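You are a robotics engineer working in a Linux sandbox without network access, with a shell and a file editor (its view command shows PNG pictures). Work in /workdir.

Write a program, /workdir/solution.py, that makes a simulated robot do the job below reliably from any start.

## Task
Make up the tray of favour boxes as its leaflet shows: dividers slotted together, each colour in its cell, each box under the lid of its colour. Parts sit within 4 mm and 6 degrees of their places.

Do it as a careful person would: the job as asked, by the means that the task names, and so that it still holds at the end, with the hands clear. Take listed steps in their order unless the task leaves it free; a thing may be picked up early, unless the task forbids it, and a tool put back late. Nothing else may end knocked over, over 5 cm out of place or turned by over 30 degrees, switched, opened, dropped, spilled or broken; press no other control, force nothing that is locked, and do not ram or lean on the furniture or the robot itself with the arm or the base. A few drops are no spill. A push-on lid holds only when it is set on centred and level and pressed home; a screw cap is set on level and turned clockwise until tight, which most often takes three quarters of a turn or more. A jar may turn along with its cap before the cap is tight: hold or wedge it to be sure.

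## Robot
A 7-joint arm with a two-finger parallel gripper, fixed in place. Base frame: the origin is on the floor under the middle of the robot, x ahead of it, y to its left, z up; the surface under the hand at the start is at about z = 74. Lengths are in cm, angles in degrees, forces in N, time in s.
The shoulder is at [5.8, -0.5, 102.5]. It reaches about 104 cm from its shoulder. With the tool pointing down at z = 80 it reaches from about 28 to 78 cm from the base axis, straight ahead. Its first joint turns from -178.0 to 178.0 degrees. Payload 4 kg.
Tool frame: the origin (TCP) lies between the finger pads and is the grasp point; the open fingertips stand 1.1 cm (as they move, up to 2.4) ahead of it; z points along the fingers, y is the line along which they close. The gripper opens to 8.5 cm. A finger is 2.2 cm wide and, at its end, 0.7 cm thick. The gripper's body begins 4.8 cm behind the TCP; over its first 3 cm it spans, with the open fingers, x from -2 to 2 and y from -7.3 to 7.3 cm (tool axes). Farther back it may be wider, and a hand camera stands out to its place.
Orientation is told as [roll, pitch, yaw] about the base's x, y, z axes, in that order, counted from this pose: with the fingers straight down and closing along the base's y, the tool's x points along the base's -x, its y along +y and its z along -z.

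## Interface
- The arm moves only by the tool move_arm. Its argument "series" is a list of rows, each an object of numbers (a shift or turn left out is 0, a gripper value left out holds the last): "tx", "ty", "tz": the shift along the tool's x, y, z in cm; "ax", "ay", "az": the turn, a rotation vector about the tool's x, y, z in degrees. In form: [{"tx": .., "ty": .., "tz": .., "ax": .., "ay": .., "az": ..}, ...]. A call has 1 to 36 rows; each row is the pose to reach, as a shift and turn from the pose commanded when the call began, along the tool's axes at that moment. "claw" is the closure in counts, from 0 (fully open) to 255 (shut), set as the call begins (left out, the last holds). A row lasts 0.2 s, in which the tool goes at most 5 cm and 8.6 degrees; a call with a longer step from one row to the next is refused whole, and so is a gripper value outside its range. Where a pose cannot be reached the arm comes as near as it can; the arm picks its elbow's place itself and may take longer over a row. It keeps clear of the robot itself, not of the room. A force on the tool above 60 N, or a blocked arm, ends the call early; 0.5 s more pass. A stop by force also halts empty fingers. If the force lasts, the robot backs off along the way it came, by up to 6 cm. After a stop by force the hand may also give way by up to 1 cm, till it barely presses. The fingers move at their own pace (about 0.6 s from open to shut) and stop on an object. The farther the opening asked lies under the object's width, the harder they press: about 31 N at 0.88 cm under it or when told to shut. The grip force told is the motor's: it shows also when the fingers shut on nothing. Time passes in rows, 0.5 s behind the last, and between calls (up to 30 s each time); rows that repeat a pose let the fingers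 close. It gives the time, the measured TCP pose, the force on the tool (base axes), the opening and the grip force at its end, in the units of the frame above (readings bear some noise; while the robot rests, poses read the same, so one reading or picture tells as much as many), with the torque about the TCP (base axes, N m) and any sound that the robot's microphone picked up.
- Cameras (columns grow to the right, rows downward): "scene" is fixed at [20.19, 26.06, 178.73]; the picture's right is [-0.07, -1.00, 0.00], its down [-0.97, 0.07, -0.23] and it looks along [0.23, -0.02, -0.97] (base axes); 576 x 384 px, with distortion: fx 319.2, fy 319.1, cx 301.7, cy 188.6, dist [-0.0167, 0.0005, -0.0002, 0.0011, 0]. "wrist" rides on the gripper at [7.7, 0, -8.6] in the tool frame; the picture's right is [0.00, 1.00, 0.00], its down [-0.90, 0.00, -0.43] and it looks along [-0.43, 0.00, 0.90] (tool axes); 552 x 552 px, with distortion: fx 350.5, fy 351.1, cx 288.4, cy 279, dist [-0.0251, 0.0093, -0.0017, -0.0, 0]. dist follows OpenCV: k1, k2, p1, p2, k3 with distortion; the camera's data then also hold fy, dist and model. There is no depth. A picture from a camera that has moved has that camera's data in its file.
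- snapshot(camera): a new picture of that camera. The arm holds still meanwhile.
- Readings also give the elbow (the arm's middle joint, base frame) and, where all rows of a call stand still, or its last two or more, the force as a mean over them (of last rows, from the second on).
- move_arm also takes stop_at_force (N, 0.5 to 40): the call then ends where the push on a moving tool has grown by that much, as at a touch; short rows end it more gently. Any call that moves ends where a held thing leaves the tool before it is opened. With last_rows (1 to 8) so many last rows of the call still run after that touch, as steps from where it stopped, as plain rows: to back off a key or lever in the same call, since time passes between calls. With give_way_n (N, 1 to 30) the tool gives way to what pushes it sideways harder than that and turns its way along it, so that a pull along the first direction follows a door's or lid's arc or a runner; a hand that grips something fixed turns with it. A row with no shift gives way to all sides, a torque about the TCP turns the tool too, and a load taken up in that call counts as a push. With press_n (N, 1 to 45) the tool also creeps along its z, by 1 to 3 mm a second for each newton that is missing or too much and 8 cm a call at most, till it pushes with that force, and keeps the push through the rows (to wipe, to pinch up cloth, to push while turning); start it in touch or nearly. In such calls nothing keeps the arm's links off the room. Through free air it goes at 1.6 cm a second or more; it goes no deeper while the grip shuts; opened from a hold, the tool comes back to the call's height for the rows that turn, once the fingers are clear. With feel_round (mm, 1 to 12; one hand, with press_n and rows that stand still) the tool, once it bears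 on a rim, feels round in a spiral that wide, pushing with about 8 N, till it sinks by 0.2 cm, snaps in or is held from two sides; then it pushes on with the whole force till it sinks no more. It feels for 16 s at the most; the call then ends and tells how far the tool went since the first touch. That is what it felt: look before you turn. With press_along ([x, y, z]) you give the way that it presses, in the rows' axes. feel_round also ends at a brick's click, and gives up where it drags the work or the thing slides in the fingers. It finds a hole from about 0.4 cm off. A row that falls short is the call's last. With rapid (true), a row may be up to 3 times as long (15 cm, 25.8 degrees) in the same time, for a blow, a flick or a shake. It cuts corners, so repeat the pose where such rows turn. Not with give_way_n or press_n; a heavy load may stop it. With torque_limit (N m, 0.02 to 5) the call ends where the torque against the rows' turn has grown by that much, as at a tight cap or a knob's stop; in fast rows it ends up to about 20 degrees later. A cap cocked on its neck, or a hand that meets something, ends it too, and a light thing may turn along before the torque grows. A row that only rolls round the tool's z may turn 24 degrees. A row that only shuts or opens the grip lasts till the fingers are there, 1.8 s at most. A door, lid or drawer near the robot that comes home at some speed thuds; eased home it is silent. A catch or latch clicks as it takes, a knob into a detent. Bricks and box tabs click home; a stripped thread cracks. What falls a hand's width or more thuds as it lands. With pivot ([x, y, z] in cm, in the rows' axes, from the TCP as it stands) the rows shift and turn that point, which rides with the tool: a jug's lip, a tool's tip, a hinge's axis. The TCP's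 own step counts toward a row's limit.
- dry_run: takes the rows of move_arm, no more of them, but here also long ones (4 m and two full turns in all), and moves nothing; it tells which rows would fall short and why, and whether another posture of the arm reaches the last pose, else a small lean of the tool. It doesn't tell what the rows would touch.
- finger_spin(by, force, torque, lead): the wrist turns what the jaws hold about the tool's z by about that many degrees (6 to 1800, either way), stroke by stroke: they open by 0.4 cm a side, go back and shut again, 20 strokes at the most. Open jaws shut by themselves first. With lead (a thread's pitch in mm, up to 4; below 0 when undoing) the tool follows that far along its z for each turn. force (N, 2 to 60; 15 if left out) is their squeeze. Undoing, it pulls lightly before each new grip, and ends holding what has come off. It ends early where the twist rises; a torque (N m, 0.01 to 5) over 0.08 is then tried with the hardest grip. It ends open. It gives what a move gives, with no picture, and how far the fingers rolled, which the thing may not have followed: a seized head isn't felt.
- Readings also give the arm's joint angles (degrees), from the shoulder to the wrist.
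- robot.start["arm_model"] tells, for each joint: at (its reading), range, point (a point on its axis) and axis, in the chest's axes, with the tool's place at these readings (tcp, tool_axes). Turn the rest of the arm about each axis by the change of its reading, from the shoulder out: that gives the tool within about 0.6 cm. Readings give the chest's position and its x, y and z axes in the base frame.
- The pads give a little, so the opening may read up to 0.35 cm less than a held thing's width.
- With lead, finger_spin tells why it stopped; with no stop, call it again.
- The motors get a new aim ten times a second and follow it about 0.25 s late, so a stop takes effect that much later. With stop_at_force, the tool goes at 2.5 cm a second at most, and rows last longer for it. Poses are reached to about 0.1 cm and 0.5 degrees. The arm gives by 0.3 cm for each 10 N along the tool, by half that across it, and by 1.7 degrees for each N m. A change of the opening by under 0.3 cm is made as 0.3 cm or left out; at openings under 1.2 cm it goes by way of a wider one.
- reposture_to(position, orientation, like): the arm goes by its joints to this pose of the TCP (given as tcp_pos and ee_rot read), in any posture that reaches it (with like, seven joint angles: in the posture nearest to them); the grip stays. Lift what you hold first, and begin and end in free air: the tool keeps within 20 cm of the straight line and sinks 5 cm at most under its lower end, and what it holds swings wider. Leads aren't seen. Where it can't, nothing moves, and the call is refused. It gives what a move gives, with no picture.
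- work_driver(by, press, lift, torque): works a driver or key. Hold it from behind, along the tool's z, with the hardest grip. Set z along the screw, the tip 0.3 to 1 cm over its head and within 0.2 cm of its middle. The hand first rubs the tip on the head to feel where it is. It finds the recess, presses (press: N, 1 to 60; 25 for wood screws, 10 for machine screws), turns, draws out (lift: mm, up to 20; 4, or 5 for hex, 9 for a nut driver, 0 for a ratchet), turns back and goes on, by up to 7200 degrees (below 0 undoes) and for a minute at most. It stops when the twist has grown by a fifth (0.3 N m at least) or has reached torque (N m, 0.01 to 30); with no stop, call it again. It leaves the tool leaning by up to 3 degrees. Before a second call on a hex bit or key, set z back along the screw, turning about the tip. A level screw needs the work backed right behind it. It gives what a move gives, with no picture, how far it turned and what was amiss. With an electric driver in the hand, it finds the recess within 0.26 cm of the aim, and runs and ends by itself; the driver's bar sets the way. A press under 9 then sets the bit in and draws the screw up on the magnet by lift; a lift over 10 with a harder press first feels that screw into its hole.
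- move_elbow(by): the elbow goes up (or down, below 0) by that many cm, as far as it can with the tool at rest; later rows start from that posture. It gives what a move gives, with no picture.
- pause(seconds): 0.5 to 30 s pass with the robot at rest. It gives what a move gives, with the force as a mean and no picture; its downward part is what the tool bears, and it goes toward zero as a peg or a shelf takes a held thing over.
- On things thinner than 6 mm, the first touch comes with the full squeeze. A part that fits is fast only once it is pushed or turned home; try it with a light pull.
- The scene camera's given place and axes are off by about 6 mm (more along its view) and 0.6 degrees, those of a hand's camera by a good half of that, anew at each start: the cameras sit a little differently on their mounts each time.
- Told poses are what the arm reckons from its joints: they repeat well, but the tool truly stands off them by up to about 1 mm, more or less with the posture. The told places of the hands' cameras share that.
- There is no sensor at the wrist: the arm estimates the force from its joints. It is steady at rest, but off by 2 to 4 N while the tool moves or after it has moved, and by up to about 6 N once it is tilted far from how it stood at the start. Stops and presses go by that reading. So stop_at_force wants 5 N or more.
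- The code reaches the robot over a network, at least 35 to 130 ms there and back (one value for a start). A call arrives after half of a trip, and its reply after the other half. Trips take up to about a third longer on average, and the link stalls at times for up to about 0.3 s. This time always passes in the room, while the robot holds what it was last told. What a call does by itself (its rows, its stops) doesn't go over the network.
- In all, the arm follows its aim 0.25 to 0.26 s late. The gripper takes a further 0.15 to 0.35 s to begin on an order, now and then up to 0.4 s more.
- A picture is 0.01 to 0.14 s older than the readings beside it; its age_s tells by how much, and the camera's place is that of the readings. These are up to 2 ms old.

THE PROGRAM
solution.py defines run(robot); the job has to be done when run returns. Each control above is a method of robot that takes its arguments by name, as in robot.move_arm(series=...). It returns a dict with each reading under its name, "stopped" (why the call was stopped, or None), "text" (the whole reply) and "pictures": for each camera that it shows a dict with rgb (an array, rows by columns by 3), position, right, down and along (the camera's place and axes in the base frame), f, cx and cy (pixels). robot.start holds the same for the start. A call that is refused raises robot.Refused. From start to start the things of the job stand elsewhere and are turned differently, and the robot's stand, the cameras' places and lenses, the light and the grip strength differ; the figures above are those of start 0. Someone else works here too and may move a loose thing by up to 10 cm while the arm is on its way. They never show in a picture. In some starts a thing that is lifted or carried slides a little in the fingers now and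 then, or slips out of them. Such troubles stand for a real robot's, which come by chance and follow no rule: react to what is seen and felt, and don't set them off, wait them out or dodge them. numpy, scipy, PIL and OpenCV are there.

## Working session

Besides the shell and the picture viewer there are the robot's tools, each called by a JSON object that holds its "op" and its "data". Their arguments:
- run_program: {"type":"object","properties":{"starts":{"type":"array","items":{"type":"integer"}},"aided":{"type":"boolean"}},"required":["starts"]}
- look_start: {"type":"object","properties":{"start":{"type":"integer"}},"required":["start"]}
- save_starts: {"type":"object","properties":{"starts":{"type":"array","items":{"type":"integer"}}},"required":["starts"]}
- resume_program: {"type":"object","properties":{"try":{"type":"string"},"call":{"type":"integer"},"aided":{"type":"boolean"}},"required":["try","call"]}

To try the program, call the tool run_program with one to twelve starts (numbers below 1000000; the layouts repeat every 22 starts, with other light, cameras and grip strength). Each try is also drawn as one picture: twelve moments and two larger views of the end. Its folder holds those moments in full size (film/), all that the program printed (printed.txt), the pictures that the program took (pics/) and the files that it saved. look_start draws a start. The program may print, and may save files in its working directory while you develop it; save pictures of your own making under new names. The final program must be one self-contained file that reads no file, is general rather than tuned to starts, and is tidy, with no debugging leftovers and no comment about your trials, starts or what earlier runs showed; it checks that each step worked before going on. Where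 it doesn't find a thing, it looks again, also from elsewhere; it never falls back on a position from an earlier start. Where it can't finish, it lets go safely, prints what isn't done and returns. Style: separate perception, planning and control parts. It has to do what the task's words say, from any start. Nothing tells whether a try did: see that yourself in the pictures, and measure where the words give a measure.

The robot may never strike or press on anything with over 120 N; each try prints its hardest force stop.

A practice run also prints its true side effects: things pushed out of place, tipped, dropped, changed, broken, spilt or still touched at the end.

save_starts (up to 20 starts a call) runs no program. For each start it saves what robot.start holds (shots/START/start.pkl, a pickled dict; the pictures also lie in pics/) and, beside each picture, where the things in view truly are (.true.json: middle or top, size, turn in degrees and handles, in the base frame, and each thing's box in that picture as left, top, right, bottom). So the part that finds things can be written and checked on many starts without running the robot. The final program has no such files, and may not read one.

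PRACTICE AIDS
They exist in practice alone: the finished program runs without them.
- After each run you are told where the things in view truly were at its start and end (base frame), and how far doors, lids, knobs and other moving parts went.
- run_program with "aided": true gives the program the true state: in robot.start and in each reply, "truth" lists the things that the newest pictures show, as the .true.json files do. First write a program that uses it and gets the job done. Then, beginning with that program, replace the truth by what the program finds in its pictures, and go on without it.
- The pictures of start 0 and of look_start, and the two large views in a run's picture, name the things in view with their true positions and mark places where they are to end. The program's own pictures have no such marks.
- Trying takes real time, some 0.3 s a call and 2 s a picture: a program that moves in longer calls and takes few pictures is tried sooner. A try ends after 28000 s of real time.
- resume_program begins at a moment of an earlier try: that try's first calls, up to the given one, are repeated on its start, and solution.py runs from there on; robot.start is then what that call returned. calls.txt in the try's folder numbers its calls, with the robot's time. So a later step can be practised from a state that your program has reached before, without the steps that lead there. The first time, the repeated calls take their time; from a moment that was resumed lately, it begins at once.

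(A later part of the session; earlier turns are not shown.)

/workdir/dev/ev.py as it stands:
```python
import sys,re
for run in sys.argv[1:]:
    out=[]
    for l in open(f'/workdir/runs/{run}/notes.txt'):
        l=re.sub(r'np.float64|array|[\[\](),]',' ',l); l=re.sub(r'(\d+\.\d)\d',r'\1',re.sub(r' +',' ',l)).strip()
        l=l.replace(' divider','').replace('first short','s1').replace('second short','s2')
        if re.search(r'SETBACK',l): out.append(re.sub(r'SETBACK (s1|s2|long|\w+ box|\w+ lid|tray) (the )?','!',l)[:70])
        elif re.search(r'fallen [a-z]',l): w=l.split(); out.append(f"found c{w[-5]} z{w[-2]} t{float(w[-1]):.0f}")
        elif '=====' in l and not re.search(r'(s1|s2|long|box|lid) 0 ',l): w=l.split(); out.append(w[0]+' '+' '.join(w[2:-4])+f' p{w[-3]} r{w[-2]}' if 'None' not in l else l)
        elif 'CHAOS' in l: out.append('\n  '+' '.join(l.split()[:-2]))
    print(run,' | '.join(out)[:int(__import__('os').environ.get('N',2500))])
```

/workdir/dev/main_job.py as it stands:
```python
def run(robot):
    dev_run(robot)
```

{"op": "run_program", "data": {"starts": [66,68,69,75,76,78,82,87], "aided": true}}

```text
start 66: the program ran to its end; ended at 1283 s after 739 calls; force stops 0; side effects: none; picture: runs/020_start66/film.png
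truly, at the start (base frame, cm): brown favour tray middle [43.8, 16.0, 75.2], turned -89.0 degrees; long slotted divider middle [58.7, 36.3, 76.1], turned -51.0 degrees; short slotted divider middle [52.8, 31.6, 76.1], turned -51.0 degrees; short slotted divider middle [55.7, 33.9, 76.1], turned -51.0 degrees; red favour box middle [37.0, 47.0, 76.0], turned -143.0 degrees; red favour box lid middle [64.5, 14.9, 74.8], turned 138.0 degrees; yellow favour box middle [28.5, 24.1, 76.0], turned -9.0 degrees; yellow favour box lid middle [53.2, -3.4, 74.8], turned -154.0 degrees; green favour box middle [35.4, 28.2, 76.0], turned -57.0 degrees; green favour box lid middle [80.3, 7.0, 74.8], turned -65.0 degrees; pink favour box middle [26.7, 46.6, 76.0], turned 73.0 degrees; pink favour box lid middle [77.7, 21.9, 74.8], turned 109.0 degrees; blue favour box middle [20.0, 37.5, 76.0], turned -96.0 degrees; blue favour box lid middle [77.4, -9.1, 74.8], turned -86.0 degrees; white favour box middle [45.3, 41.9, 76.0], turned -170.0 degrees; white favour box lid middle [59.9, 2.3, 74.8], turned -36.0 degrees
truly, at the end (base frame, cm): brown favour tray middle [43.5, 14.2, 75.2], turned -91.0 degrees; short slotted divider middle [43.5, 17.1, 75.7], turned 179.0 degrees; short slotted divider middle [43.4, 10.9, 74.9], turned 0.0 degrees; red favour box lid middle [46.2, 19.7, 77.7], turned 89.0 degrees; yellow favour box lid middle [46.2, 14.4, 77.7], turned -91.0 degrees; green favour box middle [45.5, 8.6, 76.8], turned -1.0 degrees; green favour box lid middle [44.6, 8.8, 79.8], turned 25.0 degrees; pink favour box middle [40.8, 19.7, 76.6], turned -1.0 degrees; pink favour box lid middle [77.7, 21.9, 74.8], turned 109.0 degrees; blue favour box middle [40.7,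 14.5, 76.6], turned 179.0 degrees; blue favour box lid middle [77.4, -9.1, 74.8], turned -86.0 degrees; white favour box middle [40.7, 8.6, 77.0], turned 179.0 degrees; white favour box lid middle [59.9, 2.3, 74.8], turned -36.0 degrees; divider rack middle [55.7, 33.9, 74.7], turned -51.0 degrees
FAILED Unfinished('the green lid does not go into its place') {'first short divider': 3, 'yellow box': 2, 'white box': 1, 'green lid': 14}

start 68: the program ran to its end; ended at 788 s after 459 calls; force stops 0; side effects: none; picture: runs/020_start68/film.png
truly, at the start (base frame, cm): brown favour tray middle [47.9, 19.9, 75.2], turned 38.0 degrees; long slotted divider middle [66.4, 32.5, 76.1], turned -39.0 degrees; short slotted divider middle [61.6, 26.5, 76.1], turned -39.0 degrees; short slotted divider middle [64.0, 29.5, 76.1], turned -39.0 degrees; red favour box middle [35.1, 40.5, 76.0], turned -39.0 degrees; red favour box lid middle [56.2, 9.6, 74.8], turned 81.0 degrees; yellow favour box middle [25.4, 41.4, 76.0], turned -17.0 degrees; yellow favour box lid middle [84.5, 9.9, 74.8], turned -47.0 degrees; green favour box middle [72.5, 16.8, 76.0], turned -129.0 degrees; green favour box lid middle [73.6, -17.1, 74.8], turned -147.0 degrees; pink favour box middle [51.0, 51.2, 76.0], turned 130.0 degrees; pink favour box lid middle [64.2, 0.0, 74.8], turned 119.0 degrees; blue favour box middle [29.0, 24.9, 76.0], turned -27.0 degrees; blue favour box lid middle [68.8, 9.1, 74.8], turned -123.0 degrees; white favour box middle [44.6, 38.5, 76.0], turned 57.0 degrees; white favour box lid middle [73.8, -4.9, 74.8], turned -166.0 degrees
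truly, at the end (base frame, cm): brown favour tray middle [48.7, 20.4, 75.2], turned 38.0 degrees; short slotted divider middle [46.6, 18.8, 75.4], turned -52.0 degrees; red favour box lid middle [54.7, 21.5, 77.7], turned 128.0 degrees; yellow favour box lid middle [50.4, 18.3, 77.7], turned -52.0 degrees; green favour box lid middle [46.0, 15.0, 77.7], turned -52.0 degrees; pink favour box lid middle [51.3, 25.9, 77.7], turned 37.0 degrees; blue favour box lid middle [47.1, 22.5, 77.7], turned -52.0 degrees; white favour box lid middle [42.7, 19.2, 77.7], turned -142.0 degrees; divider rack middle [64.0, 29.5, 74.7], turned -39.0 degrees; favour tray leaflet middle [84.3, 42.6, 87.3], turned -49.0 degrees
DONE {'first short divider': 1, 'yellow box': 2, 'green box': 2}

start 69: the program ran to its end; ended at 1622 s after 688 calls; force stops 0; side effects: none; picture: runs/020_start69/film.png
truly, at the start (base frame, cm): brown favour tray middle [38.5, 31.6, 75.2], turned 40.0 degrees; long slotted divider middle [52.3, 47.8, 76.1], turned -51.0 degrees; short slotted divider middle [46.4, 43.0, 76.1], turned -51.0 degrees; short slotted divider middle [49.4, 45.4, 76.1], turned -51.0 degrees; red favour box middle [18.5, 44.8, 76.0], turned 138.0 degrees; red favour box lid middle [44.6, 14.3, 74.8], turned 72.0 degrees; yellow favour box middle [22.4, 34.2, 76.0], turned -110.0 degrees; yellow favour box lid middle [63.2, 3.9, 74.8], turned 121.0 degrees; green favour box middle [35.0, 55.6, 76.0], turned 77.0 degrees; green favour box lid middle [54.6, 12.3, 74.8], turned -42.0 degrees; pink favour box middle [30.0, 64.4, 76.0], turned 158.0 degrees; pink favour box lid middle [73.0, 30.9, 74.8], turned -158.0 degrees; blue favour box middle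 [9.9, 52.7, 76.0], turned 177.0 degrees; blue favour box lid middle [49.6, 24.8, 74.8], turned -32.0 degrees; white favour box middle [31.4, 46.2, 76.0], turned -76.0 degrees; white favour box lid middle [59.5, 19.3, 74.8], turned 69.0 degrees
truly, at the end (base frame, cm): brown favour tray middle [38.8, 31.3, 75.2], turned 40.0 degrees; short slotted divider middle [36.7, 29.6, 75.4], turned -50.0 degrees; red favour box lid middle [32.9, 30.0, 77.7], turned 130.0 degrees; yellow favour box lid middle [37.1, 33.4, 77.7], turned 130.0 degrees; green favour box lid middle [41.3, 37.0, 77.7], turned -50.0 degrees; pink favour box lid middle [36.3, 25.8, 77.7], turned -50.0 degrees; blue favour box lid middle [40.7, 29.3, 77.7], turned 40.0 degrees; white favour box lid middle [44.7, 32.8, 77.7], turned 131.0 degrees; divider rack middle [49.8, 45.7, 74.7], turned -51.0 degrees; favour tray leaflet middle [61.7, 59.2, 87.3], turned -46.0 degrees
DONE {'second short divider': 2, 'red box': 1, 'blue box': 1}

start 75: the program ran to its end; ended at 1202 s after 448 calls; force stops 0; side effects: none; picture: runs/020_start75/film.png
truly, at the start (base frame, cm): brown favour tray middle [48.9, 8.6, 75.2], turned 140.0 degrees; long slotted divider middle [64.4, 33.3, 76.1], turned -31.0 degrees; short slotted divider middle [60.5, 26.8, 76.1], turned -31.0 degrees; short slotted divider middle [62.4, 30.1, 76.1], turned -31.0 degrees; red favour box middle [39.1, 35.1, 76.0], turned 150.0 degrees; red favour box lid middle [84.5, 16.5, 74.8], turned 40.0 degrees; yellow favour box middle [48.9, 27.6, 76.0], turned -21.0 degrees; yellow favour box lid middle [72.4, -12.8, 74.8], turned 142.0 degrees; green favour box middle [31.7, 31.6, 76.0], turned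 -115.0 degrees; green favour box lid middle [76.9, 22.4, 74.8], turned 2.0 degrees; pink favour box middle [44.0, 46.3, 76.0], turned -37.0 degrees; pink favour box lid middle [63.3, 16.2, 74.8], turned -46.0 degrees; blue favour box middle [24.9, 38.9, 76.0], turned 84.0 degrees; blue favour box lid middle [70.6, 10.7, 74.8], turned 172.0 degrees; white favour box middle [55.2, 20.0, 76.0], turned -66.0 degrees; white favour box lid middle [73.3, 0.3, 74.8], turned -12.0 degrees
truly, at the end (base frame, cm): brown favour tray middle [48.5, 8.7, 75.2], turned 140.0 degrees; red favour box lid middle [84.5, 16.5, 74.8], turned 40.0 degrees; yellow favour box lid middle [72.4, -12.8, 74.8], turned 142.0 degrees; green favour box middle [54.5, 7.3, 76.3], turned 140.0 degrees; green favour box lid middle [76.9, 22.4, 74.8], turned 2.0 degrees; pink favour box middle [42.7, 10.0, 76.3], turned -40.0 degrees; pink favour box lid middle [63.3, 16.2, 74.8], turned -46.0 degrees; blue favour box middle [24.9, 38.9, 76.0], turned 84.0 degrees; blue favour box lid middle [70.6, 10.7, 74.8], turned 172.0 degrees; white favour box middle [19.9, -3.3, 6.6], turned -11.0 degrees; white favour box lid middle [73.3, 0.3, 74.8], turned -12.0 degrees; shallow cream drawer middle [91.9, -24.7, 77.4], turned -48.0 degrees
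FAILED Unfinished('the white box is out of reach') {'white box': 1}

start 76: the program ran to its end; ended at 896 s after 475 calls; force stops 0; side effects: none; picture: runs/020_start76/film.png
truly, at the start (base frame, cm): brown favour tray middle [39.6, 26.8, 75.2], turned 105.0 degrees; long slotted divider middle [64.6, 39.8, 76.1], turned -30.0 degrees; short slotted divider middle [60.8, 33.2, 76.1], turned -30.0 degrees; short slotted divider middle [62.7, 36.5, 76.1], turned -30.0 degrees; red favour box middle [29.8, 48.6, 76.0], turned -38.0 degrees; red favour box lid middle [48.0, 11.2, 74.8], turned 178.0 degrees; yellow favour box middle [26.2, 38.2, 76.0], turned 52.0 degrees; yellow favour box lid middle [69.2, 17.2, 74.8], turned -90.0 degrees; green favour box middle [38.2, 46.2, 76.0], turned 115.0 degrees; green favour box lid middle [59.6, 10.3, 74.8], turned -34.0 degrees; pink favour box middle [46.3, 56.4, 76.0], turned -112.0 degrees; pink favour box lid middle [66.7, 1.0, 74.8], turned -166.0 degrees; blue favour box middle [23.1, 53.8, 76.0], turned 127.0 degrees; blue favour box lid middle [77.0, 26.0, 74.8], turned -30.0 degrees; white favour box middle [51.3, 40.4, 76.0], turned -4.0 degrees; white favour box lid middle [53.8, 4.1, 74.8], turned 156.0 degrees
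truly, at the end (base frame, cm): brown favour tray middle [40.1, 27.1, 75.2], turned 105.0 degrees; short slotted divider middle [39.4, 29.8, 75.4], turned 18.0 degrees; red favour box lid middle [41.3, 33.2, 77.7], turned -164.0 degrees; yellow favour box lid middle [42.8, 28.0, 77.7], turned 17.0 degrees; green favour box lid middle [44.2, 22.7, 77.7], turned 15.0 degrees; pink favour box lid middle [36.2, 31.6, 77.7], turned -164.0 degrees; blue favour box lid middle [37.7, 26.3, 77.7], turned -74.0 degrees; white favour box lid middle [39.1, 21.1, 77.7], turned -164.0 degrees; divider rack middle [62.6, 36.4, 74.7], turned -30.0 degrees; favour tray leaflet middle [69.9, 58.0, 87.3], turned -40.0 degrees
DONE {'long divider': 1, 'second short divider': 1, 'yellow box': 1, 'green box': 1, 'pink box': 1, 'red lid': 1, 'yellow lid': 1, 'blue lid': 1}

start 78: the program ran to its end; ended at 1429 s after 743 calls; force stops 0; side effects: none; picture: runs/020_start78/film.png
truly, at the start (base frame, cm): brown favour tray middle [41.3, 35.1, 75.2], turned -42.0 degrees; long slotted divider middle [52.6, 49.4, 76.1], turned -54.0 degrees; short slotted divider middle [46.5, 44.9, 76.1], turned -54.0 degrees; short slotted divider middle [49.5, 47.2, 76.1], turned -54.0 degrees; red favour box middle [31.4, 47.4, 76.0], turned 167.0 degrees; red favour box lid middle [36.7, 21.3, 74.8], turned 108.0 degrees; yellow favour box middle [22.5, 43.3, 76.0], turned 2.0 degrees; yellow favour box lid middle [76.7, 29.7, 74.8], turned 50.0 degrees; green favour box middle [38.8, 54.1, 76.0], turned 73.0 degrees; green favour box lid middle [56.4, 22.6, 74.8], turned -83.0 degrees; pink favour box middle [10.5, 47.9, 76.0], turned 130.0 degrees; pink favour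 box lid middle [69.8, 16.4, 74.8], turned 82.0 degrees; blue favour box middle [26.9, 56.7, 76.0], turned -74.0 degrees; blue favour box lid middle [62.2, 31.2, 74.8], turned -118.0 degrees; white favour box middle [23.3, 64.6, 76.0], turned 108.0 degrees; white favour box lid middle [27.5, 30.6, 74.8], turned 32.0 degrees
truly, at the end (base frame, cm): brown favour tray middle [41.8, 35.7, 75.2], turned -43.0 degrees; short slotted divider middle [39.8, 37.7, 75.4], turned -133.0 degrees; red favour box middle [39.7, 41.5, 76.3], turned 137.0 degrees; red favour box lid middle [39.7, 41.5, 77.7], turned 137.0 degrees; yellow favour box lid middle [43.7, 37.8, 77.7], turned -43.0 degrees; green favour box lid middle [47.7, 34.0, 77.7], turned -133.0 degrees; pink favour box middle [36.1, 37.6, 76.3], turned 137.0 degrees; pink favour box lid middle [36.1, 37.6, 77.7], turned 47.0 degrees; blue favour box lid middle [40.0, 33.9, 77.7], turned -133.0 degrees; white favour box lid middle [44.0, 30.1, 77.7], turned 47.0 degrees; divider rack middle [49.3, 47.0, 74.7], turned -53.0 degrees; favour tray leaflet middle [67.6, 58.6, 87.3], turned -40.0 degrees
DONE {'long divider': 1, 'first short divider': 4, 'second short divider': 4, 'pink lid': 1}

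start 82: the program ran to its end; ended at 995 s after 552 calls; force stops 0; side effects: none; picture: runs/020_start82/film.png
truly, at the start (base frame, cm): brown favour tray middle [45.0, 17.6, 75.2], turned 81.0 degrees; long slotted divider middle [72.0, 19.6, 76.1], turned -89.0 degrees; short slotted divider middle [64.4, 19.5, 76.1], turned -89.0 degrees; short slotted divider middle [68.2, 19.5, 76.1], turned -89.0 degrees; red favour box middle [54.5, 56.8, 76.0], turned 89.0 degrees; red favour box lid middle [54.7, 2.8, 74.8], turned 59.0 degrees; yellow favour box middle [61.6, 39.0, 76.0], turned -145.0 degrees; yellow favour box lid middle [56.5, -10.4, 74.8], turned 70.0 degrees; green favour box middle [66.4, 30.1, 76.0], turned -93.0 degrees; green favour box lid middle [74.9, -6.5, 74.8], turned -16.0 degrees; pink favour box middle [58.3, 16.6, 76.0], turned 169.0 degrees; pink favour box lid middle [43.4, -4.6, 74.8], turned 41.0 degrees; blue favour box middle [43.0, 53.0, 76.0], turned -141.0 degrees; blue favour box lid middle [66.0, -1.8, 74.8], turned 111.0 degrees; white favour box middle [45.4, 37.0, 76.0], turned -59.0 degrees; white favour box lid middle [53.9, -20.3, 74.8], turned -30.0 degrees
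truly, at the end (base frame, cm): brown favour tray middle [45.0, 17.9, 75.2], turned 81.0 degrees; short slotted divider middle [45.4, 20.7, 75.4], turned 170.0 degrees; red favour box lid middle [48.6, 22.9, 77.7], turned 81.0 degrees; yellow favour box lid middle [47.7, 17.6, 77.7], turned -99.0 degrees; green favour box lid middle [46.8, 12.2, 77.7], turned 81.0 degrees; pink favour box lid middle [43.3, 23.8, 77.7], turned 81.0 degrees; blue favour box lid middle [42.4, 18.5, 77.7], turned 81.0 degrees; white favour box lid middle [41.5, 13.1, 77.7], turned -9.0 degrees; divider rack middle [68.3, 19.5, 74.7], turned -89.0 degrees; favour tray leaflet middle [85.7, 22.0, 87.3], turned -90.0 degrees
DONE {'long divider': 1, 'first short divider': 1, 'second short divider': 1, 'red box': 1, 'pink box': 1, 'white box': 1, 'yellow lid': 1}

start 87: the program ran to its end; ended at 1015 s after 588 calls; force stops 0; side effects: none; picture: runs/020_start87/film.png
truly, at the start (base frame, cm): brown favour tray middle [37.7, 28.3, 75.2], turned 85.0 degrees; long slotted divider middle [59.6, 46.6, 76.1], turned -42.0 degrees; short slotted divider middle [54.5, 41.0, 76.1], turned -42.0 degrees; short slotted divider middle [57.0, 43.8, 76.1], turned -42.0 degrees; red favour box middle [32.0, 46.4, 76.0], turned 6.0 degrees; red favour box lid middle [54.0, 19.2, 74.8], turned -120.0 degrees; yellow favour box middle [15.0, 57.7, 76.0], turned 105.0 degrees; yellow favour box lid middle [65.1, 34.0, 74.8], turned -124.0 degrees; green favour box middle [34.7, 57.4, 76.0], turned -54.0 degrees; green favour box lid middle [69.9, 17.8, 74.8], turned 117.0 degrees; pink favour box middle [47.2, 54.9, 76.0], turned -43.0 degrees; pink favour box lid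 middle [60.3, 25.2, 74.8], turned -11.0 degrees; blue favour box middle [25.3, 62.0, 76.0], turned -147.0 degrees; blue favour box lid middle [77.5, 35.5, 74.8], turned 35.0 degrees; white favour box middle [16.9, 48.5, 76.0], turned -144.0 degrees; white favour box lid middle [59.1, 12.1, 74.8], turned 8.0 degrees
truly, at the end (base frame, cm): brown favour tray middle [37.9, 28.7, 75.2], turned 85.0 degrees; short slotted divider middle [38.2, 31.5, 75.4], turned 175.0 degrees; short slotted divider middle [37.7, 26.0, 75.4], turned -6.0 degrees; red favour box lid middle [41.2, 33.9, 77.7], turned -95.0 degrees; yellow favour box lid middle [40.7, 28.4, 77.7], turned -5.0 degrees; green favour box lid middle [40.2, 23.0, 77.7], turned 175.0 degrees; pink favour box middle [35.8, 34.5, 76.3], turned -95.0 degrees; pink favour box lid middle [35.8, 34.5, 77.7], turned -5.0 degrees; blue favour box middle [35.4, 29.0, 76.3], turned 175.0 degrees; blue favour box lid middle [35.4, 29.0, 77.7], turned -95.0 degrees; white favour box middle [34.9, 23.5, 76.3], turned 175.0 degrees; white favour box lid middle [34.8, 23.5, 77.7], turned -5.0 degrees; divider rack middle [57.4, 44.1, 74.7], turned -41.0 degrees; favour tray leaflet middle [64.7, 60.3, 87.3], turned -46.0 degrees
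DONE {'long divider': 2, 'first short divider': 1, 'second short divider': 1, 'green box': 1, 'blue box': 2, 'yellow lid': 1, 'pink lid': 1, 'blue lid': 2}
```

```bash
cd /workdir; N=1100 python dev/ev.py 020_start66 020_start69 020_start75 020_start78
```

```text
020_start66 
  63 CHAOS s1 | 65 !jaws are empty | found c0.6 z76.5 t13 | 80 !jaws are empty | found c0.7 z74.5 t85 | 91 ===== s1 None | 100 !s1 had to be worked free | found c0.7 z76.4 t13 | 
  184 CHAOS yellow box | 186 !jaws are empty | found c0.7 z76.6 t7 | 213 !yellow box caught at the mouth of its place | 305 !white box does not sit in its place | found c0.7 z77.0 t4 | 389 green lid 1 p-10. r0. | 
  410 CHAOS green lid | 413 !jaws are empty | found c0.8 z74.8 t1 | 439 !green lid caught at the mouth of its place | 465 !green lid caught at the mouth of its place | 495 !green lid caught at the mouth of its place | 523 !green lid caught at the mouth of its place | 548 !green lid caught at the mouth of its place | 575 !green lid caught at the mouth of its place | 600 !green lid has slid in the fingers | 625 !green lid caught at the mouth of its place | 649 !green lid caught at the mouth of its place | 666 !jaws are empty | found c0.7 z74.8 t1 | 693 !green lid caught at the mouth of its place | 720 !green lid caught at the mouth of its place | 737 !jaws are empty
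020_start69 
  71 CHAOS s2 | 74 !jaws are empty | found c0.6 z76.0 t16 | 86 !s2 is not where it should be | found c0.6 z76.1 t14 | 
  122 CHAOS red box | 125 !jaws are empty | found c0.6 z75.9 t0 | 
  238 CHAOS blue box | 241 !jaws are empty | found c0.5 z77.3 t20 | found c0.5 z77.3 t23 | found c0.5 z77.3 t23 | found c0.5 z77.4 t22 | found c0.5 z77.3 t21 | found c0.4 z77.4 t22 | found c0.5 z77.6 t23 | found c0.5 z77.3 t23 | found c0.5 z77.3 t25 | found c0.5 z77.5 t24 | found c0.4 z81.8 t56 | found c0.2 z77.8 t34 | found c0.2 z77.6 t118 | found c0.3 z77.6 t39 | found c0.2 z76.7 t24 | found c0.2 z78.4 t35 | found c0.3 z79.0 t54 | found c0.3 z81.3 t47 | found c0.3 z79.2 t67 | found c0.2 z77.3 t36 | found c0.3 z79.9 t87 | found c0.2 z77.9 t42 | found c0.2 z79.0 t47 | found c0.3 z77.6 t56 | found c0.2 z78.0 t36 | found c0.1 z78.3 t46 | found c0.5 z77.4 t21 | 511 blue box 1 p4.4 r1.7 | 601 pink lid 1 p-10. r-0.
020_start75 
  137 CHAOS green box | 
  169 CHAOS white box | 172 !jaws are empty | found c0.4 z78.5 t84 | found c0.4 z77.0 t88 | found c0.3 z76.7 t88 | found c0.4 z76.6 t92 | found c0.3 z76.7 t89 | found c0.4 z76.9 t113 | found c0.3 z76.3 t90 | found c0.4 z80.2 t137 | found c0.4 z77.0 t76 | found c0.3 z78.5 t112 | found c0.4 z81.6 t86 | found c0.5 z77.8 t120 | found c0.4 z77.9 t114 | found c0.4 z79.3 t90 | found c0.5 z78.3 t89 | found c0.5 z79.9 t57 | found c0.4 z78.4 t112 | found c0.3 z76.4 t11 | found c0.4 z76.6 t84 | found c0.5 z79.1 t74 | found c0.4 z77.7 t97 | found c0.5 z76.9 t102 | found c0.4 z77.6 t82 | found c0.3 z77.0 t73 | found c0.5 z80.3 t92 | found c0.4 z77.0 t95 | found c0.5 z78.1 t90 | 447 ===== white box None
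020_start78 
  33 CHAOS long | 35 !jaws are empty | found c0.8 z76.0 t0 | 69 !s1 is not where it should be | found c0.5 z75.9 t148 | found c0.3 z75.2 t3 | found c0.5 z76. t35 | found c0.3 z75.1 t3 | found c0.6 z75.9 t10 | found c0.7 z75.9 t24 | 
  137 CHAOS s1 | 140 !jaws are empty | found c0.7 z75.9 t97 | 150 s1 2 p-12.9 r8.9 | 164 s1 1 p-0. r60. | 169 !s1 has shifted | 169 s1 1 p0. r60. | 199 !long is not where it should be | found c0.7 z74.6 t95 | 218 long 2 p0.1 r5.2 | 232 long 1 p-0.0 r55.0 | 295 !s2 is not where it should be | found c0.6 z76.0 t24 | 309 !s2 is not where it should be | found c0.6 z75.9 t17 | 
  332 CHAOS s2 | 335 !jaws are empty | found c0.7 z75.3 t167 | 345 s2 3 p-14.8 r13.2 | 362 s2 3 p-0. r-35. | 365 !s2 is not where it should be | found c0.8 z74.2 t92 | 375 s2 2 p0. r0. | 397 s2 1 p-0. r55. | found c0.7 z75.1 t0 | 
  479 CHAOS yellow box | 
  519 CHAOS pink box | 
  539 CHAOS white box | 584 yellow lid 1 p-10. r-0. | 
  646 CHAOS pink lid | 648 !jaws are empty | found c0.7 z76.0 t32 | 658 pink lid 1 p-1.5 r0.1
```

```bash
cd /workdir && ls && wc -l src/*.py && cat dev/build.sh && cat src/g_job.py
```

```text
__pycache__
dev
old
pics
runs
shots
solution.py
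src
start0
tmp
   356 src/a_model.py
   197 src/b_vision.py
   222 src/c_detect.py
   199 src/c_fallen.py
   278 src/d_world.py
   464 src/e_plan.py
   134 src/f_control.py
   370 src/g_job.py
  2220 total
#!/bin/bash
cd /workdir; cat src/[a-z]_*.py dev/hooks.py ${1:-dev/main_job.py} > solution.py; python -m py_compile solution.py && wc -l solution.py


# ======================================================================================
# The job
# ======================================================================================

PATIENCE = 14    # setbacks, and picks, that are put up with for each part


class Unfinished(Exception):
    """The job cannot be taken any further."""


class Job:
    def __init__(self, robot):
        self.arm = Arm(robot)
        self.table = Table()
        self.steps = {}
        self.carried = None    # the name of the part in the fingers
        self.grasp = self.held = None    # that part in the tool's frame: as it was taken, and as last seen
        self.setbacks = collections.Counter()
        self.picks = collections.Counter()
        self.random = np.random.default_rng(0)

    # ---- Getting about and looking ----

    def room(self, *but):
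        table = self.table
        return Room(table.bodies(*but), table.leaflet, uncertain=not self.steps or bool(table.lost))

    def whim(self, name):
        """Noise for the planner's ratings, so that a way that has failed is not simply repeated."""
        return lambda: self.random.normal(0, 0.1 * min(self.setbacks[name], 5))

    def travel(self, goal, opening=None):
        """Rises clear of the parts, then goes to the goal (or to above it, if that is low)."""
        arm, room = self.arm, self.room()
        start = room.aloft(arm.aim, arm.opening, self.held)
        if start.t[2] > arm.aim.t[2] + 0.3:
            arm.move(start if reachable(start, 1) else drawn_in(start, 66), 1.5)
        width = opening or arm.opening
        path = room.route(arm.aim, room.aloft(goal, width, self.held), arm.wrist_turn, width, self.held)
        arm.follow(path, **({"claw": claw_for(opening)} if opening else {}))

    def look_from(self, pose, opening=None):
        self.travel(pose, opening)
        return View(*self.arm.picture(), self.table.mount)

    def tour(self, poses):
        """Pictures from as many of the poses as the arm gets to."""
        views = []
        for pose in poses:
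            with contextlib.suppress(Setback):
                views.append(self.look_from(pose, FULL_OPENING))
        return views

    def inspect(self, point, distance=28):
        return self.tour(inspection_poses(point, distance, self.room()))

    # ---- Getting to know the table ----

    def survey(self):
        """Reads the leaflet, calibrates the camera and finds everything on the table."""
        table = self.table
        self.travel(Pose((*self.arm.aim.t[:2], TABLE_Z + 34), self.arm.aim.R), FULL_OPENING)
        views, rough = [], []

        def add_views(poses):
            for view in self.tour(poses):
                views.append(view)
                rough.extend(sweep(view, (TRAY, BOX, LID), UNCALIBRATED))
            return [sighting for sighting in rough if sighting.body.shape is TRAY]

        trays = add_views(survey_poses()) or add_views([pose.turned("z", 90) for pose in survey_poses()])
        if not trays:
            raise Unfinished("the tray was not found")
        tray = max(trays, key=lambda sighting: sighting.merit).body
        colour_plan = self.study_leaflet(tray)
        self.travel(tool_pose(np.r_[tray.middle[:2], TABLE_Z + 34], azimuth(tray.middle) - 180))
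        for height in (11, 14):
            add_views(calibration_poses(tray, height))
            table.mount, scatter = calibrate(views, rough)
            if scatter < 0.7:
                break
        table.take_in(views, ("tray", "rack") + BOXES + LIDS)
        table.ground = [body.pose.t[:2] for body in table.bodies() + [tray]]
        if "rack" in table.parts:
            table.take_in_dividers(views)
        self.steps = assembly_steps(colour_plan)
        for name in ("tray", "rack", *self.steps):
            if name not in table.parts:
                table.lost[name] = table.parts.get("rack", tray).middle if name in DIVIDERS else tray.middle
        note('survey', table.mount, scatter, len(table.parts))

    def study_leaflet(self, tray):
        """Finds the leaflet; returns the colours of the cells, back row first."""
        readings = []
        for pose in leaflet_poses(tray):
            facing = azimuth(pose.t)
            readings += [read_leaflet(view, around(facing, 88, TABLE_Z), facing - 90) for view in self.tour([pose])]
            if readings and readings[-1][0] > 0.7:
                break
        merit, board, colour_plan = max(readings, key=lambda reading: reading[0], default=(0, None, None))
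        note('leaflet', merit, colour_plan, board and board.t, board and board.yaw)
        if merit < 0.35:
            raise Unfinished("the leaflet could not be read")
        self.table.leaflet = Body(LEAFLET, board)
        return colour_plan

    def search_at(self, name, point, enough):
        """Looks for a lost thing round one place, closer if there is a lead; returns (credit, place)."""
        table, credit = self.table, 0.0
        for distance, reach in ((28, 13), (22, 5)):
            views = self.inspect(point, distance)
            if len(views) < 2:
                break
            table.review(views, [other for other in ("tray", "rack") if other != name])
            credit, point = table.rediscover(views, name, point, reach, enough)
            if name not in table.lost:
                table.review(views, [other for other in self.steps if other != name and not self.in_place(other)])
                self.square_up(name)
            if name not in table.lost or credit < 0.42:
                break
        return credit, point

    def find(self, name):
        """Looks for a lost thing where it should be, then all over the table, and last at the best lead."""
        table, leads = self.table, []
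        for point in search_points(table.lost[name], table.ground):
            leads.append(self.search_at(name, point, 0.6))
            if name not in table.lost:
                return
        self.search_at(name, max(leads, key=lambda lead: lead[0])[1], 0.46)
        if name in table.lost:
            raise Unfinished(f"the {name} was not found")

    def confirm(self, view, name, reach, freedom=RESTING):
        if not self.table.see([view], name, reach, freedom=freedom):
            self.table.doubt(name)
            raise Setback(f"the {name} is not where it should be")

    def place_of(self, name):
        return place_of(name, self.steps, self.table.parts)

    def in_place(self, name):
        table = self.table
        confined = name != DIVIDERS[0] or any(self.in_place(short) for short in DIVIDERS[1:])
        return (name in table.parts and name not in table.lost and "tray" in table.parts
                and sits_at(table.parts[name], self.place_of(name), confined))

    def square_up(self, name):
        """Takes the noise out of the height and tilt of a part that sits in its place."""
        if name in self.steps and self.in_place(name):
            self.table.parts[name] = levelled(self.table.parts[name], self.place_of(name).t[2])

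    # ---- Handling a part ----

    def fetch(self, name, grip):
        """Takes a part into the fingers."""
        arm, table = self.arm, self.table
        planned = table.parts[name]
        view = self.look_from((planned.pose @ grip.on_part).backed(HOVER), grip.opening)
        self.confirm(view, name, 0.6)
        if np.linalg.norm(table.parts[name].middle - planned.middle) > 0.3:
            raise Setback(f"the {name} has shifted")
        goal = table.parts[name].pose @ grip.on_part
        if np.linalg.norm(arm.aim.t - goal.backed(HOVER).t) > 0.5:
            arm.move(goal.backed(HOVER), 2.0)
        offset = arm.settle(goal.backed(READY), 0.08)
        free = arm.feel([goal.backed(-0.35 * grip.by_edges).shifted(offset)], 0.2 if grip.by_edges else 0.4)
        if goal.local(arm.pose.t)[2] < -0.3:
            table.doubt(name)
            raise Setback(f"the fingers met something beside the {name}")
        if grip.by_edges and not free:
            arm.move(arm.aim.backed(0.15))
        miss = arm.pose.local(goal.t) * (1, 0, 1)
        self.grasp = self.held = Held(grip.held.shape, grip.held.pose.shifted(miss), grip.held.width)
        self.carried = name
        self.picks[name] += 1
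        del table.parts[name]
        arm.grip(grip.held.width)

    def check_hold(self, view):
        """Measures the held part anew; returns it as a body in the base frame."""
        tool = view.hand.pose
        sighting = see_in_hand(view, self.grasp.carried(tool))
        note('in hand', sighting, self.grasp.carried(tool))
        if sighting.support < 0.55:
            raise Setback(f"the {self.carried} does not sit in the fingers as it should")
        self.held = Held(self.held.shape, tool.inverse() @ sighting.body.pose, self.held.width)
        return sighting.body

    def let_go(self, pose):
        """Opens the jaws on a part that is to stay at this pose, and draws back; a divider first comes to rest."""
        arm, held = self.arm, self.held
        self.table.enter(self.carried, Body(held.shape, pose))
        self.carried = self.grasp = self.held = None
        if held.width == DIVIDER_THICKNESS:
            arm.open(0.8, 5)
        arm.open(held.width + (1.6 if held.width == DIVIDER_THICKNESS else 0.9))
        arm.move(arm.aim.backed(READY), 1.0)

    def put_down(self):
        """Sets the held part down on a free place, as nearly upright as this grip allows."""
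        arm, table, name = self.arm, self.table, self.carried
        rest = choose_rest(self.held, self.room(), table.ground, arm.aim.t, self.whim(name))
        if rest is None:
            raise Setback(f"there is no room to put the {name} down")
        view = self.look_from(self.held.tool_for(rest.pose))
        with contextlib.suppress(Setback):
            self.check_hold(view)
        goal = self.held.tool_for(rest.pose)
        arm.settle(goal.raised(1.5), 0.08)
        arm.feel([goal.raised(-0.6)])
        early = arm.pose.t[2] - goal.t[2] > 0.8
        self.let_go(rest.pose)
        if early:
            table.doubt(name)

    def plan_entry(self):
        name = self.carried
        place = self.place_of(name)
        entry = choose_entry(self.held, place, self.room(), self.whim(name))
        if entry is None:
            raise Setback(f"the {name} cannot be brought to its place with this grip")
        return entry, place

    def sight_place(self):
        """Looks at the held part and at its place, following the tray if it has been pushed aside.

        Returns the way in.
        """
        table, name = self.table, self.carried
        aside = Pose((0 if name in DIVIDERS else -6.6, 0, 0))
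        for attempt in range(2):
            if attempt:
                view = self.look_from(self.arm.aim.raised(14))
                table.see_loaded_tray([view], [self.held.carried(view.hand.pose)], radius=20)
            entry, place = self.plan_entry()
            view = self.look_from(self.held.tool_for(entry.seated(place)) @ aside)
            load = [self.check_hold(view)]
            if name in LIDS:
                table.see_loaded_tray([view], load)
            missing = next((other for other in references(name) if not table.see([view], other, 0.5, load)), None)
            if not missing:
                return entry
        table.doubt(missing)
        raise Setback(f"the {missing} is not where it should be")

    def deliver(self):
        """Sets the held part into its place, and checks that it sits there."""
        arm, name = self.arm, self.carried
        entry = self.sight_place()
        place = self.place_of(name)
        path = entry.tool_path(self.held, place)
        self.travel(path[0])
        offset = arm.settle(path[0], 0.05)
        self.check_hold(View(*arm.picture(), self.table.mount))
        if np.linalg.norm(entry.tool_path(self.held, place)[0].t - path[0].t) > 0.25:
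            raise Setback(f"the {name} has slid in the fingers")
        goal = self.held.tool_for(entry.seated(place))
        if not arm.feel([pose.shifted(offset * (0.5, 0.5, 0)) for pose in path[1:]]):
            raise Setback(f"the {name} caught at the mouth of its place")
        arm.feel([Pose((*arm.aim.t[:2], goal.t[2] + entry.fall), arm.aim.R)])
        note('placed', name, entry.corner, entry.fall, arm.pose.t - goal.t, arm.reading['wrist_force'])
        if arm.pose.t[2] - goal.t[2] > max(entry.fall + 0.25, entry.depth - 0.95):
            raise Setback(f"the {name} caught on its way in")
        self.let_go(entry.seated(place))
        view = self.look_from(goal.raised(4) @ Pose((0, 4 * (name in DIVIDERS), 0)))
        self.table.see_loaded_tray([view])
        self.confirm(view, name, 0.3, RESTING if name in DIVIDERS else UNSETTLED)
        if not self.in_place(name):
            self.table.doubt(name)
            raise Setback(f"the {name} does not sit in its place")
        self.square_up(name)

    def drag_free(self, name):
        """Rests the shut fingers on a part that they cannot get round, and draws it a little way."""
        arm, table = self.arm, self.table
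        drag = choose_drag(table.parts[name], self.room(name), self.whim(name))
        if drag is None:
            raise Unfinished(f"the {name} is out of reach")
        pose, shift = drag
        self.confirm(self.look_from(pose.backed(HOVER), FULL_OPENING), name, 0.6)
        arm.open(0.0)
        arm.settle(pose.raised(1.5), 0.1)
        table.doubt(name)
        arm.feel([pose.raised(-1.2)])
        if np.linalg.norm((table.parts[name].middle - self.place_of(name).t)[:2]) > 0.5:
            arm.feel([arm.aim.raised(-0.05).shifted(shift)], force=2 * TOUCH)
        raise Setback(f"the {name} had to be worked free")

    def install(self, name):
        """Takes a part, and sets it into its place if the grip is good for that."""
        grip = choose_grip(self.table.parts[name], self.room(name), self.whim(name))
        note('=====', name, grip and (grip.picks, tool_angles(self.table.parts[name].pose @ grip.on_part), grip.opening))
        if grip is None:
            self.drag_free(name)
            return
        self.fetch(name, grip)
        if grip.picks == 0:
            self.deliver()

    # ---- The whole job ----

    def left_to_do(self):
        return [name for name in self.steps if not self.in_place(name)]

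    def audit(self):
        """Looks at the finished tray from all sides; lids that are not seen to sit are put in doubt."""
        table = self.table
        views = self.inspect(table.parts["tray"].middle, 24)
        table.review(views, ["tray"])
        for name in LIDS:
            if not (table.see(views, name, 0.3, freedom=UNSETTLED) and self.in_place(name)):
                table.doubt(name)
            self.square_up(name)

    def act(self):
        """Does the next thing that the state of the table calls for; returns False when all is done."""
        table = self.table
        if self.carried:
            self.put_down()
        elif table.lost:
            self.find(next(iter(table.lost)))
        elif self.left_to_do():
            self.install(self.left_to_do()[0])
        else:
            self.audit()
            return bool(table.lost)
        return True

    def work(self):
        self.survey()
        for _ in range(PATIENCE * len(self.steps)):
            name = self.carried or (self.left_to_do() or ["tray"])[0]
            if max(self.setbacks[name], self.picks[name]) > PATIENCE:
                raise Unfinished(f"the {name} does not go into its place")
            try:
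                if not self.act():
                    return
            except Setback as setback:
                note('SETBACK', name, setback)
                self.setbacks[name] += 1
                if isinstance(setback, Dropped):
                    self.table.lost[self.carried] = self.held.carried(self.arm.pose).middle
                    self.carried = self.grasp = self.held = None
        raise Unfinished("too many steps had to be repeated")

    def stand_down(self):
        """Puts down what is in the fingers, and takes the open hand up and away."""
        arm = self.arm
        for _ in range(3):
            with contextlib.suppress(Setback):
                if self.carried and arm.load_width:
                    self.put_down()
        self.held = None
        with contextlib.suppress(Setback):
            self.travel(drawn_in(Pose((*arm.aim.t[:2], TABLE_Z + 24), arm.aim.R), 55), FULL_OPENING)


def run(robot):
    job = Job(robot)
    try:
        job.work()
        print("The tray is made up.")
    except (Unfinished, Setback) as trouble:
        print(f"Stopped: {trouble}. Not in place: {', '.join(job.left_to_do()) or 'everything'}.")
    finally:
        job.stand_down()
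```

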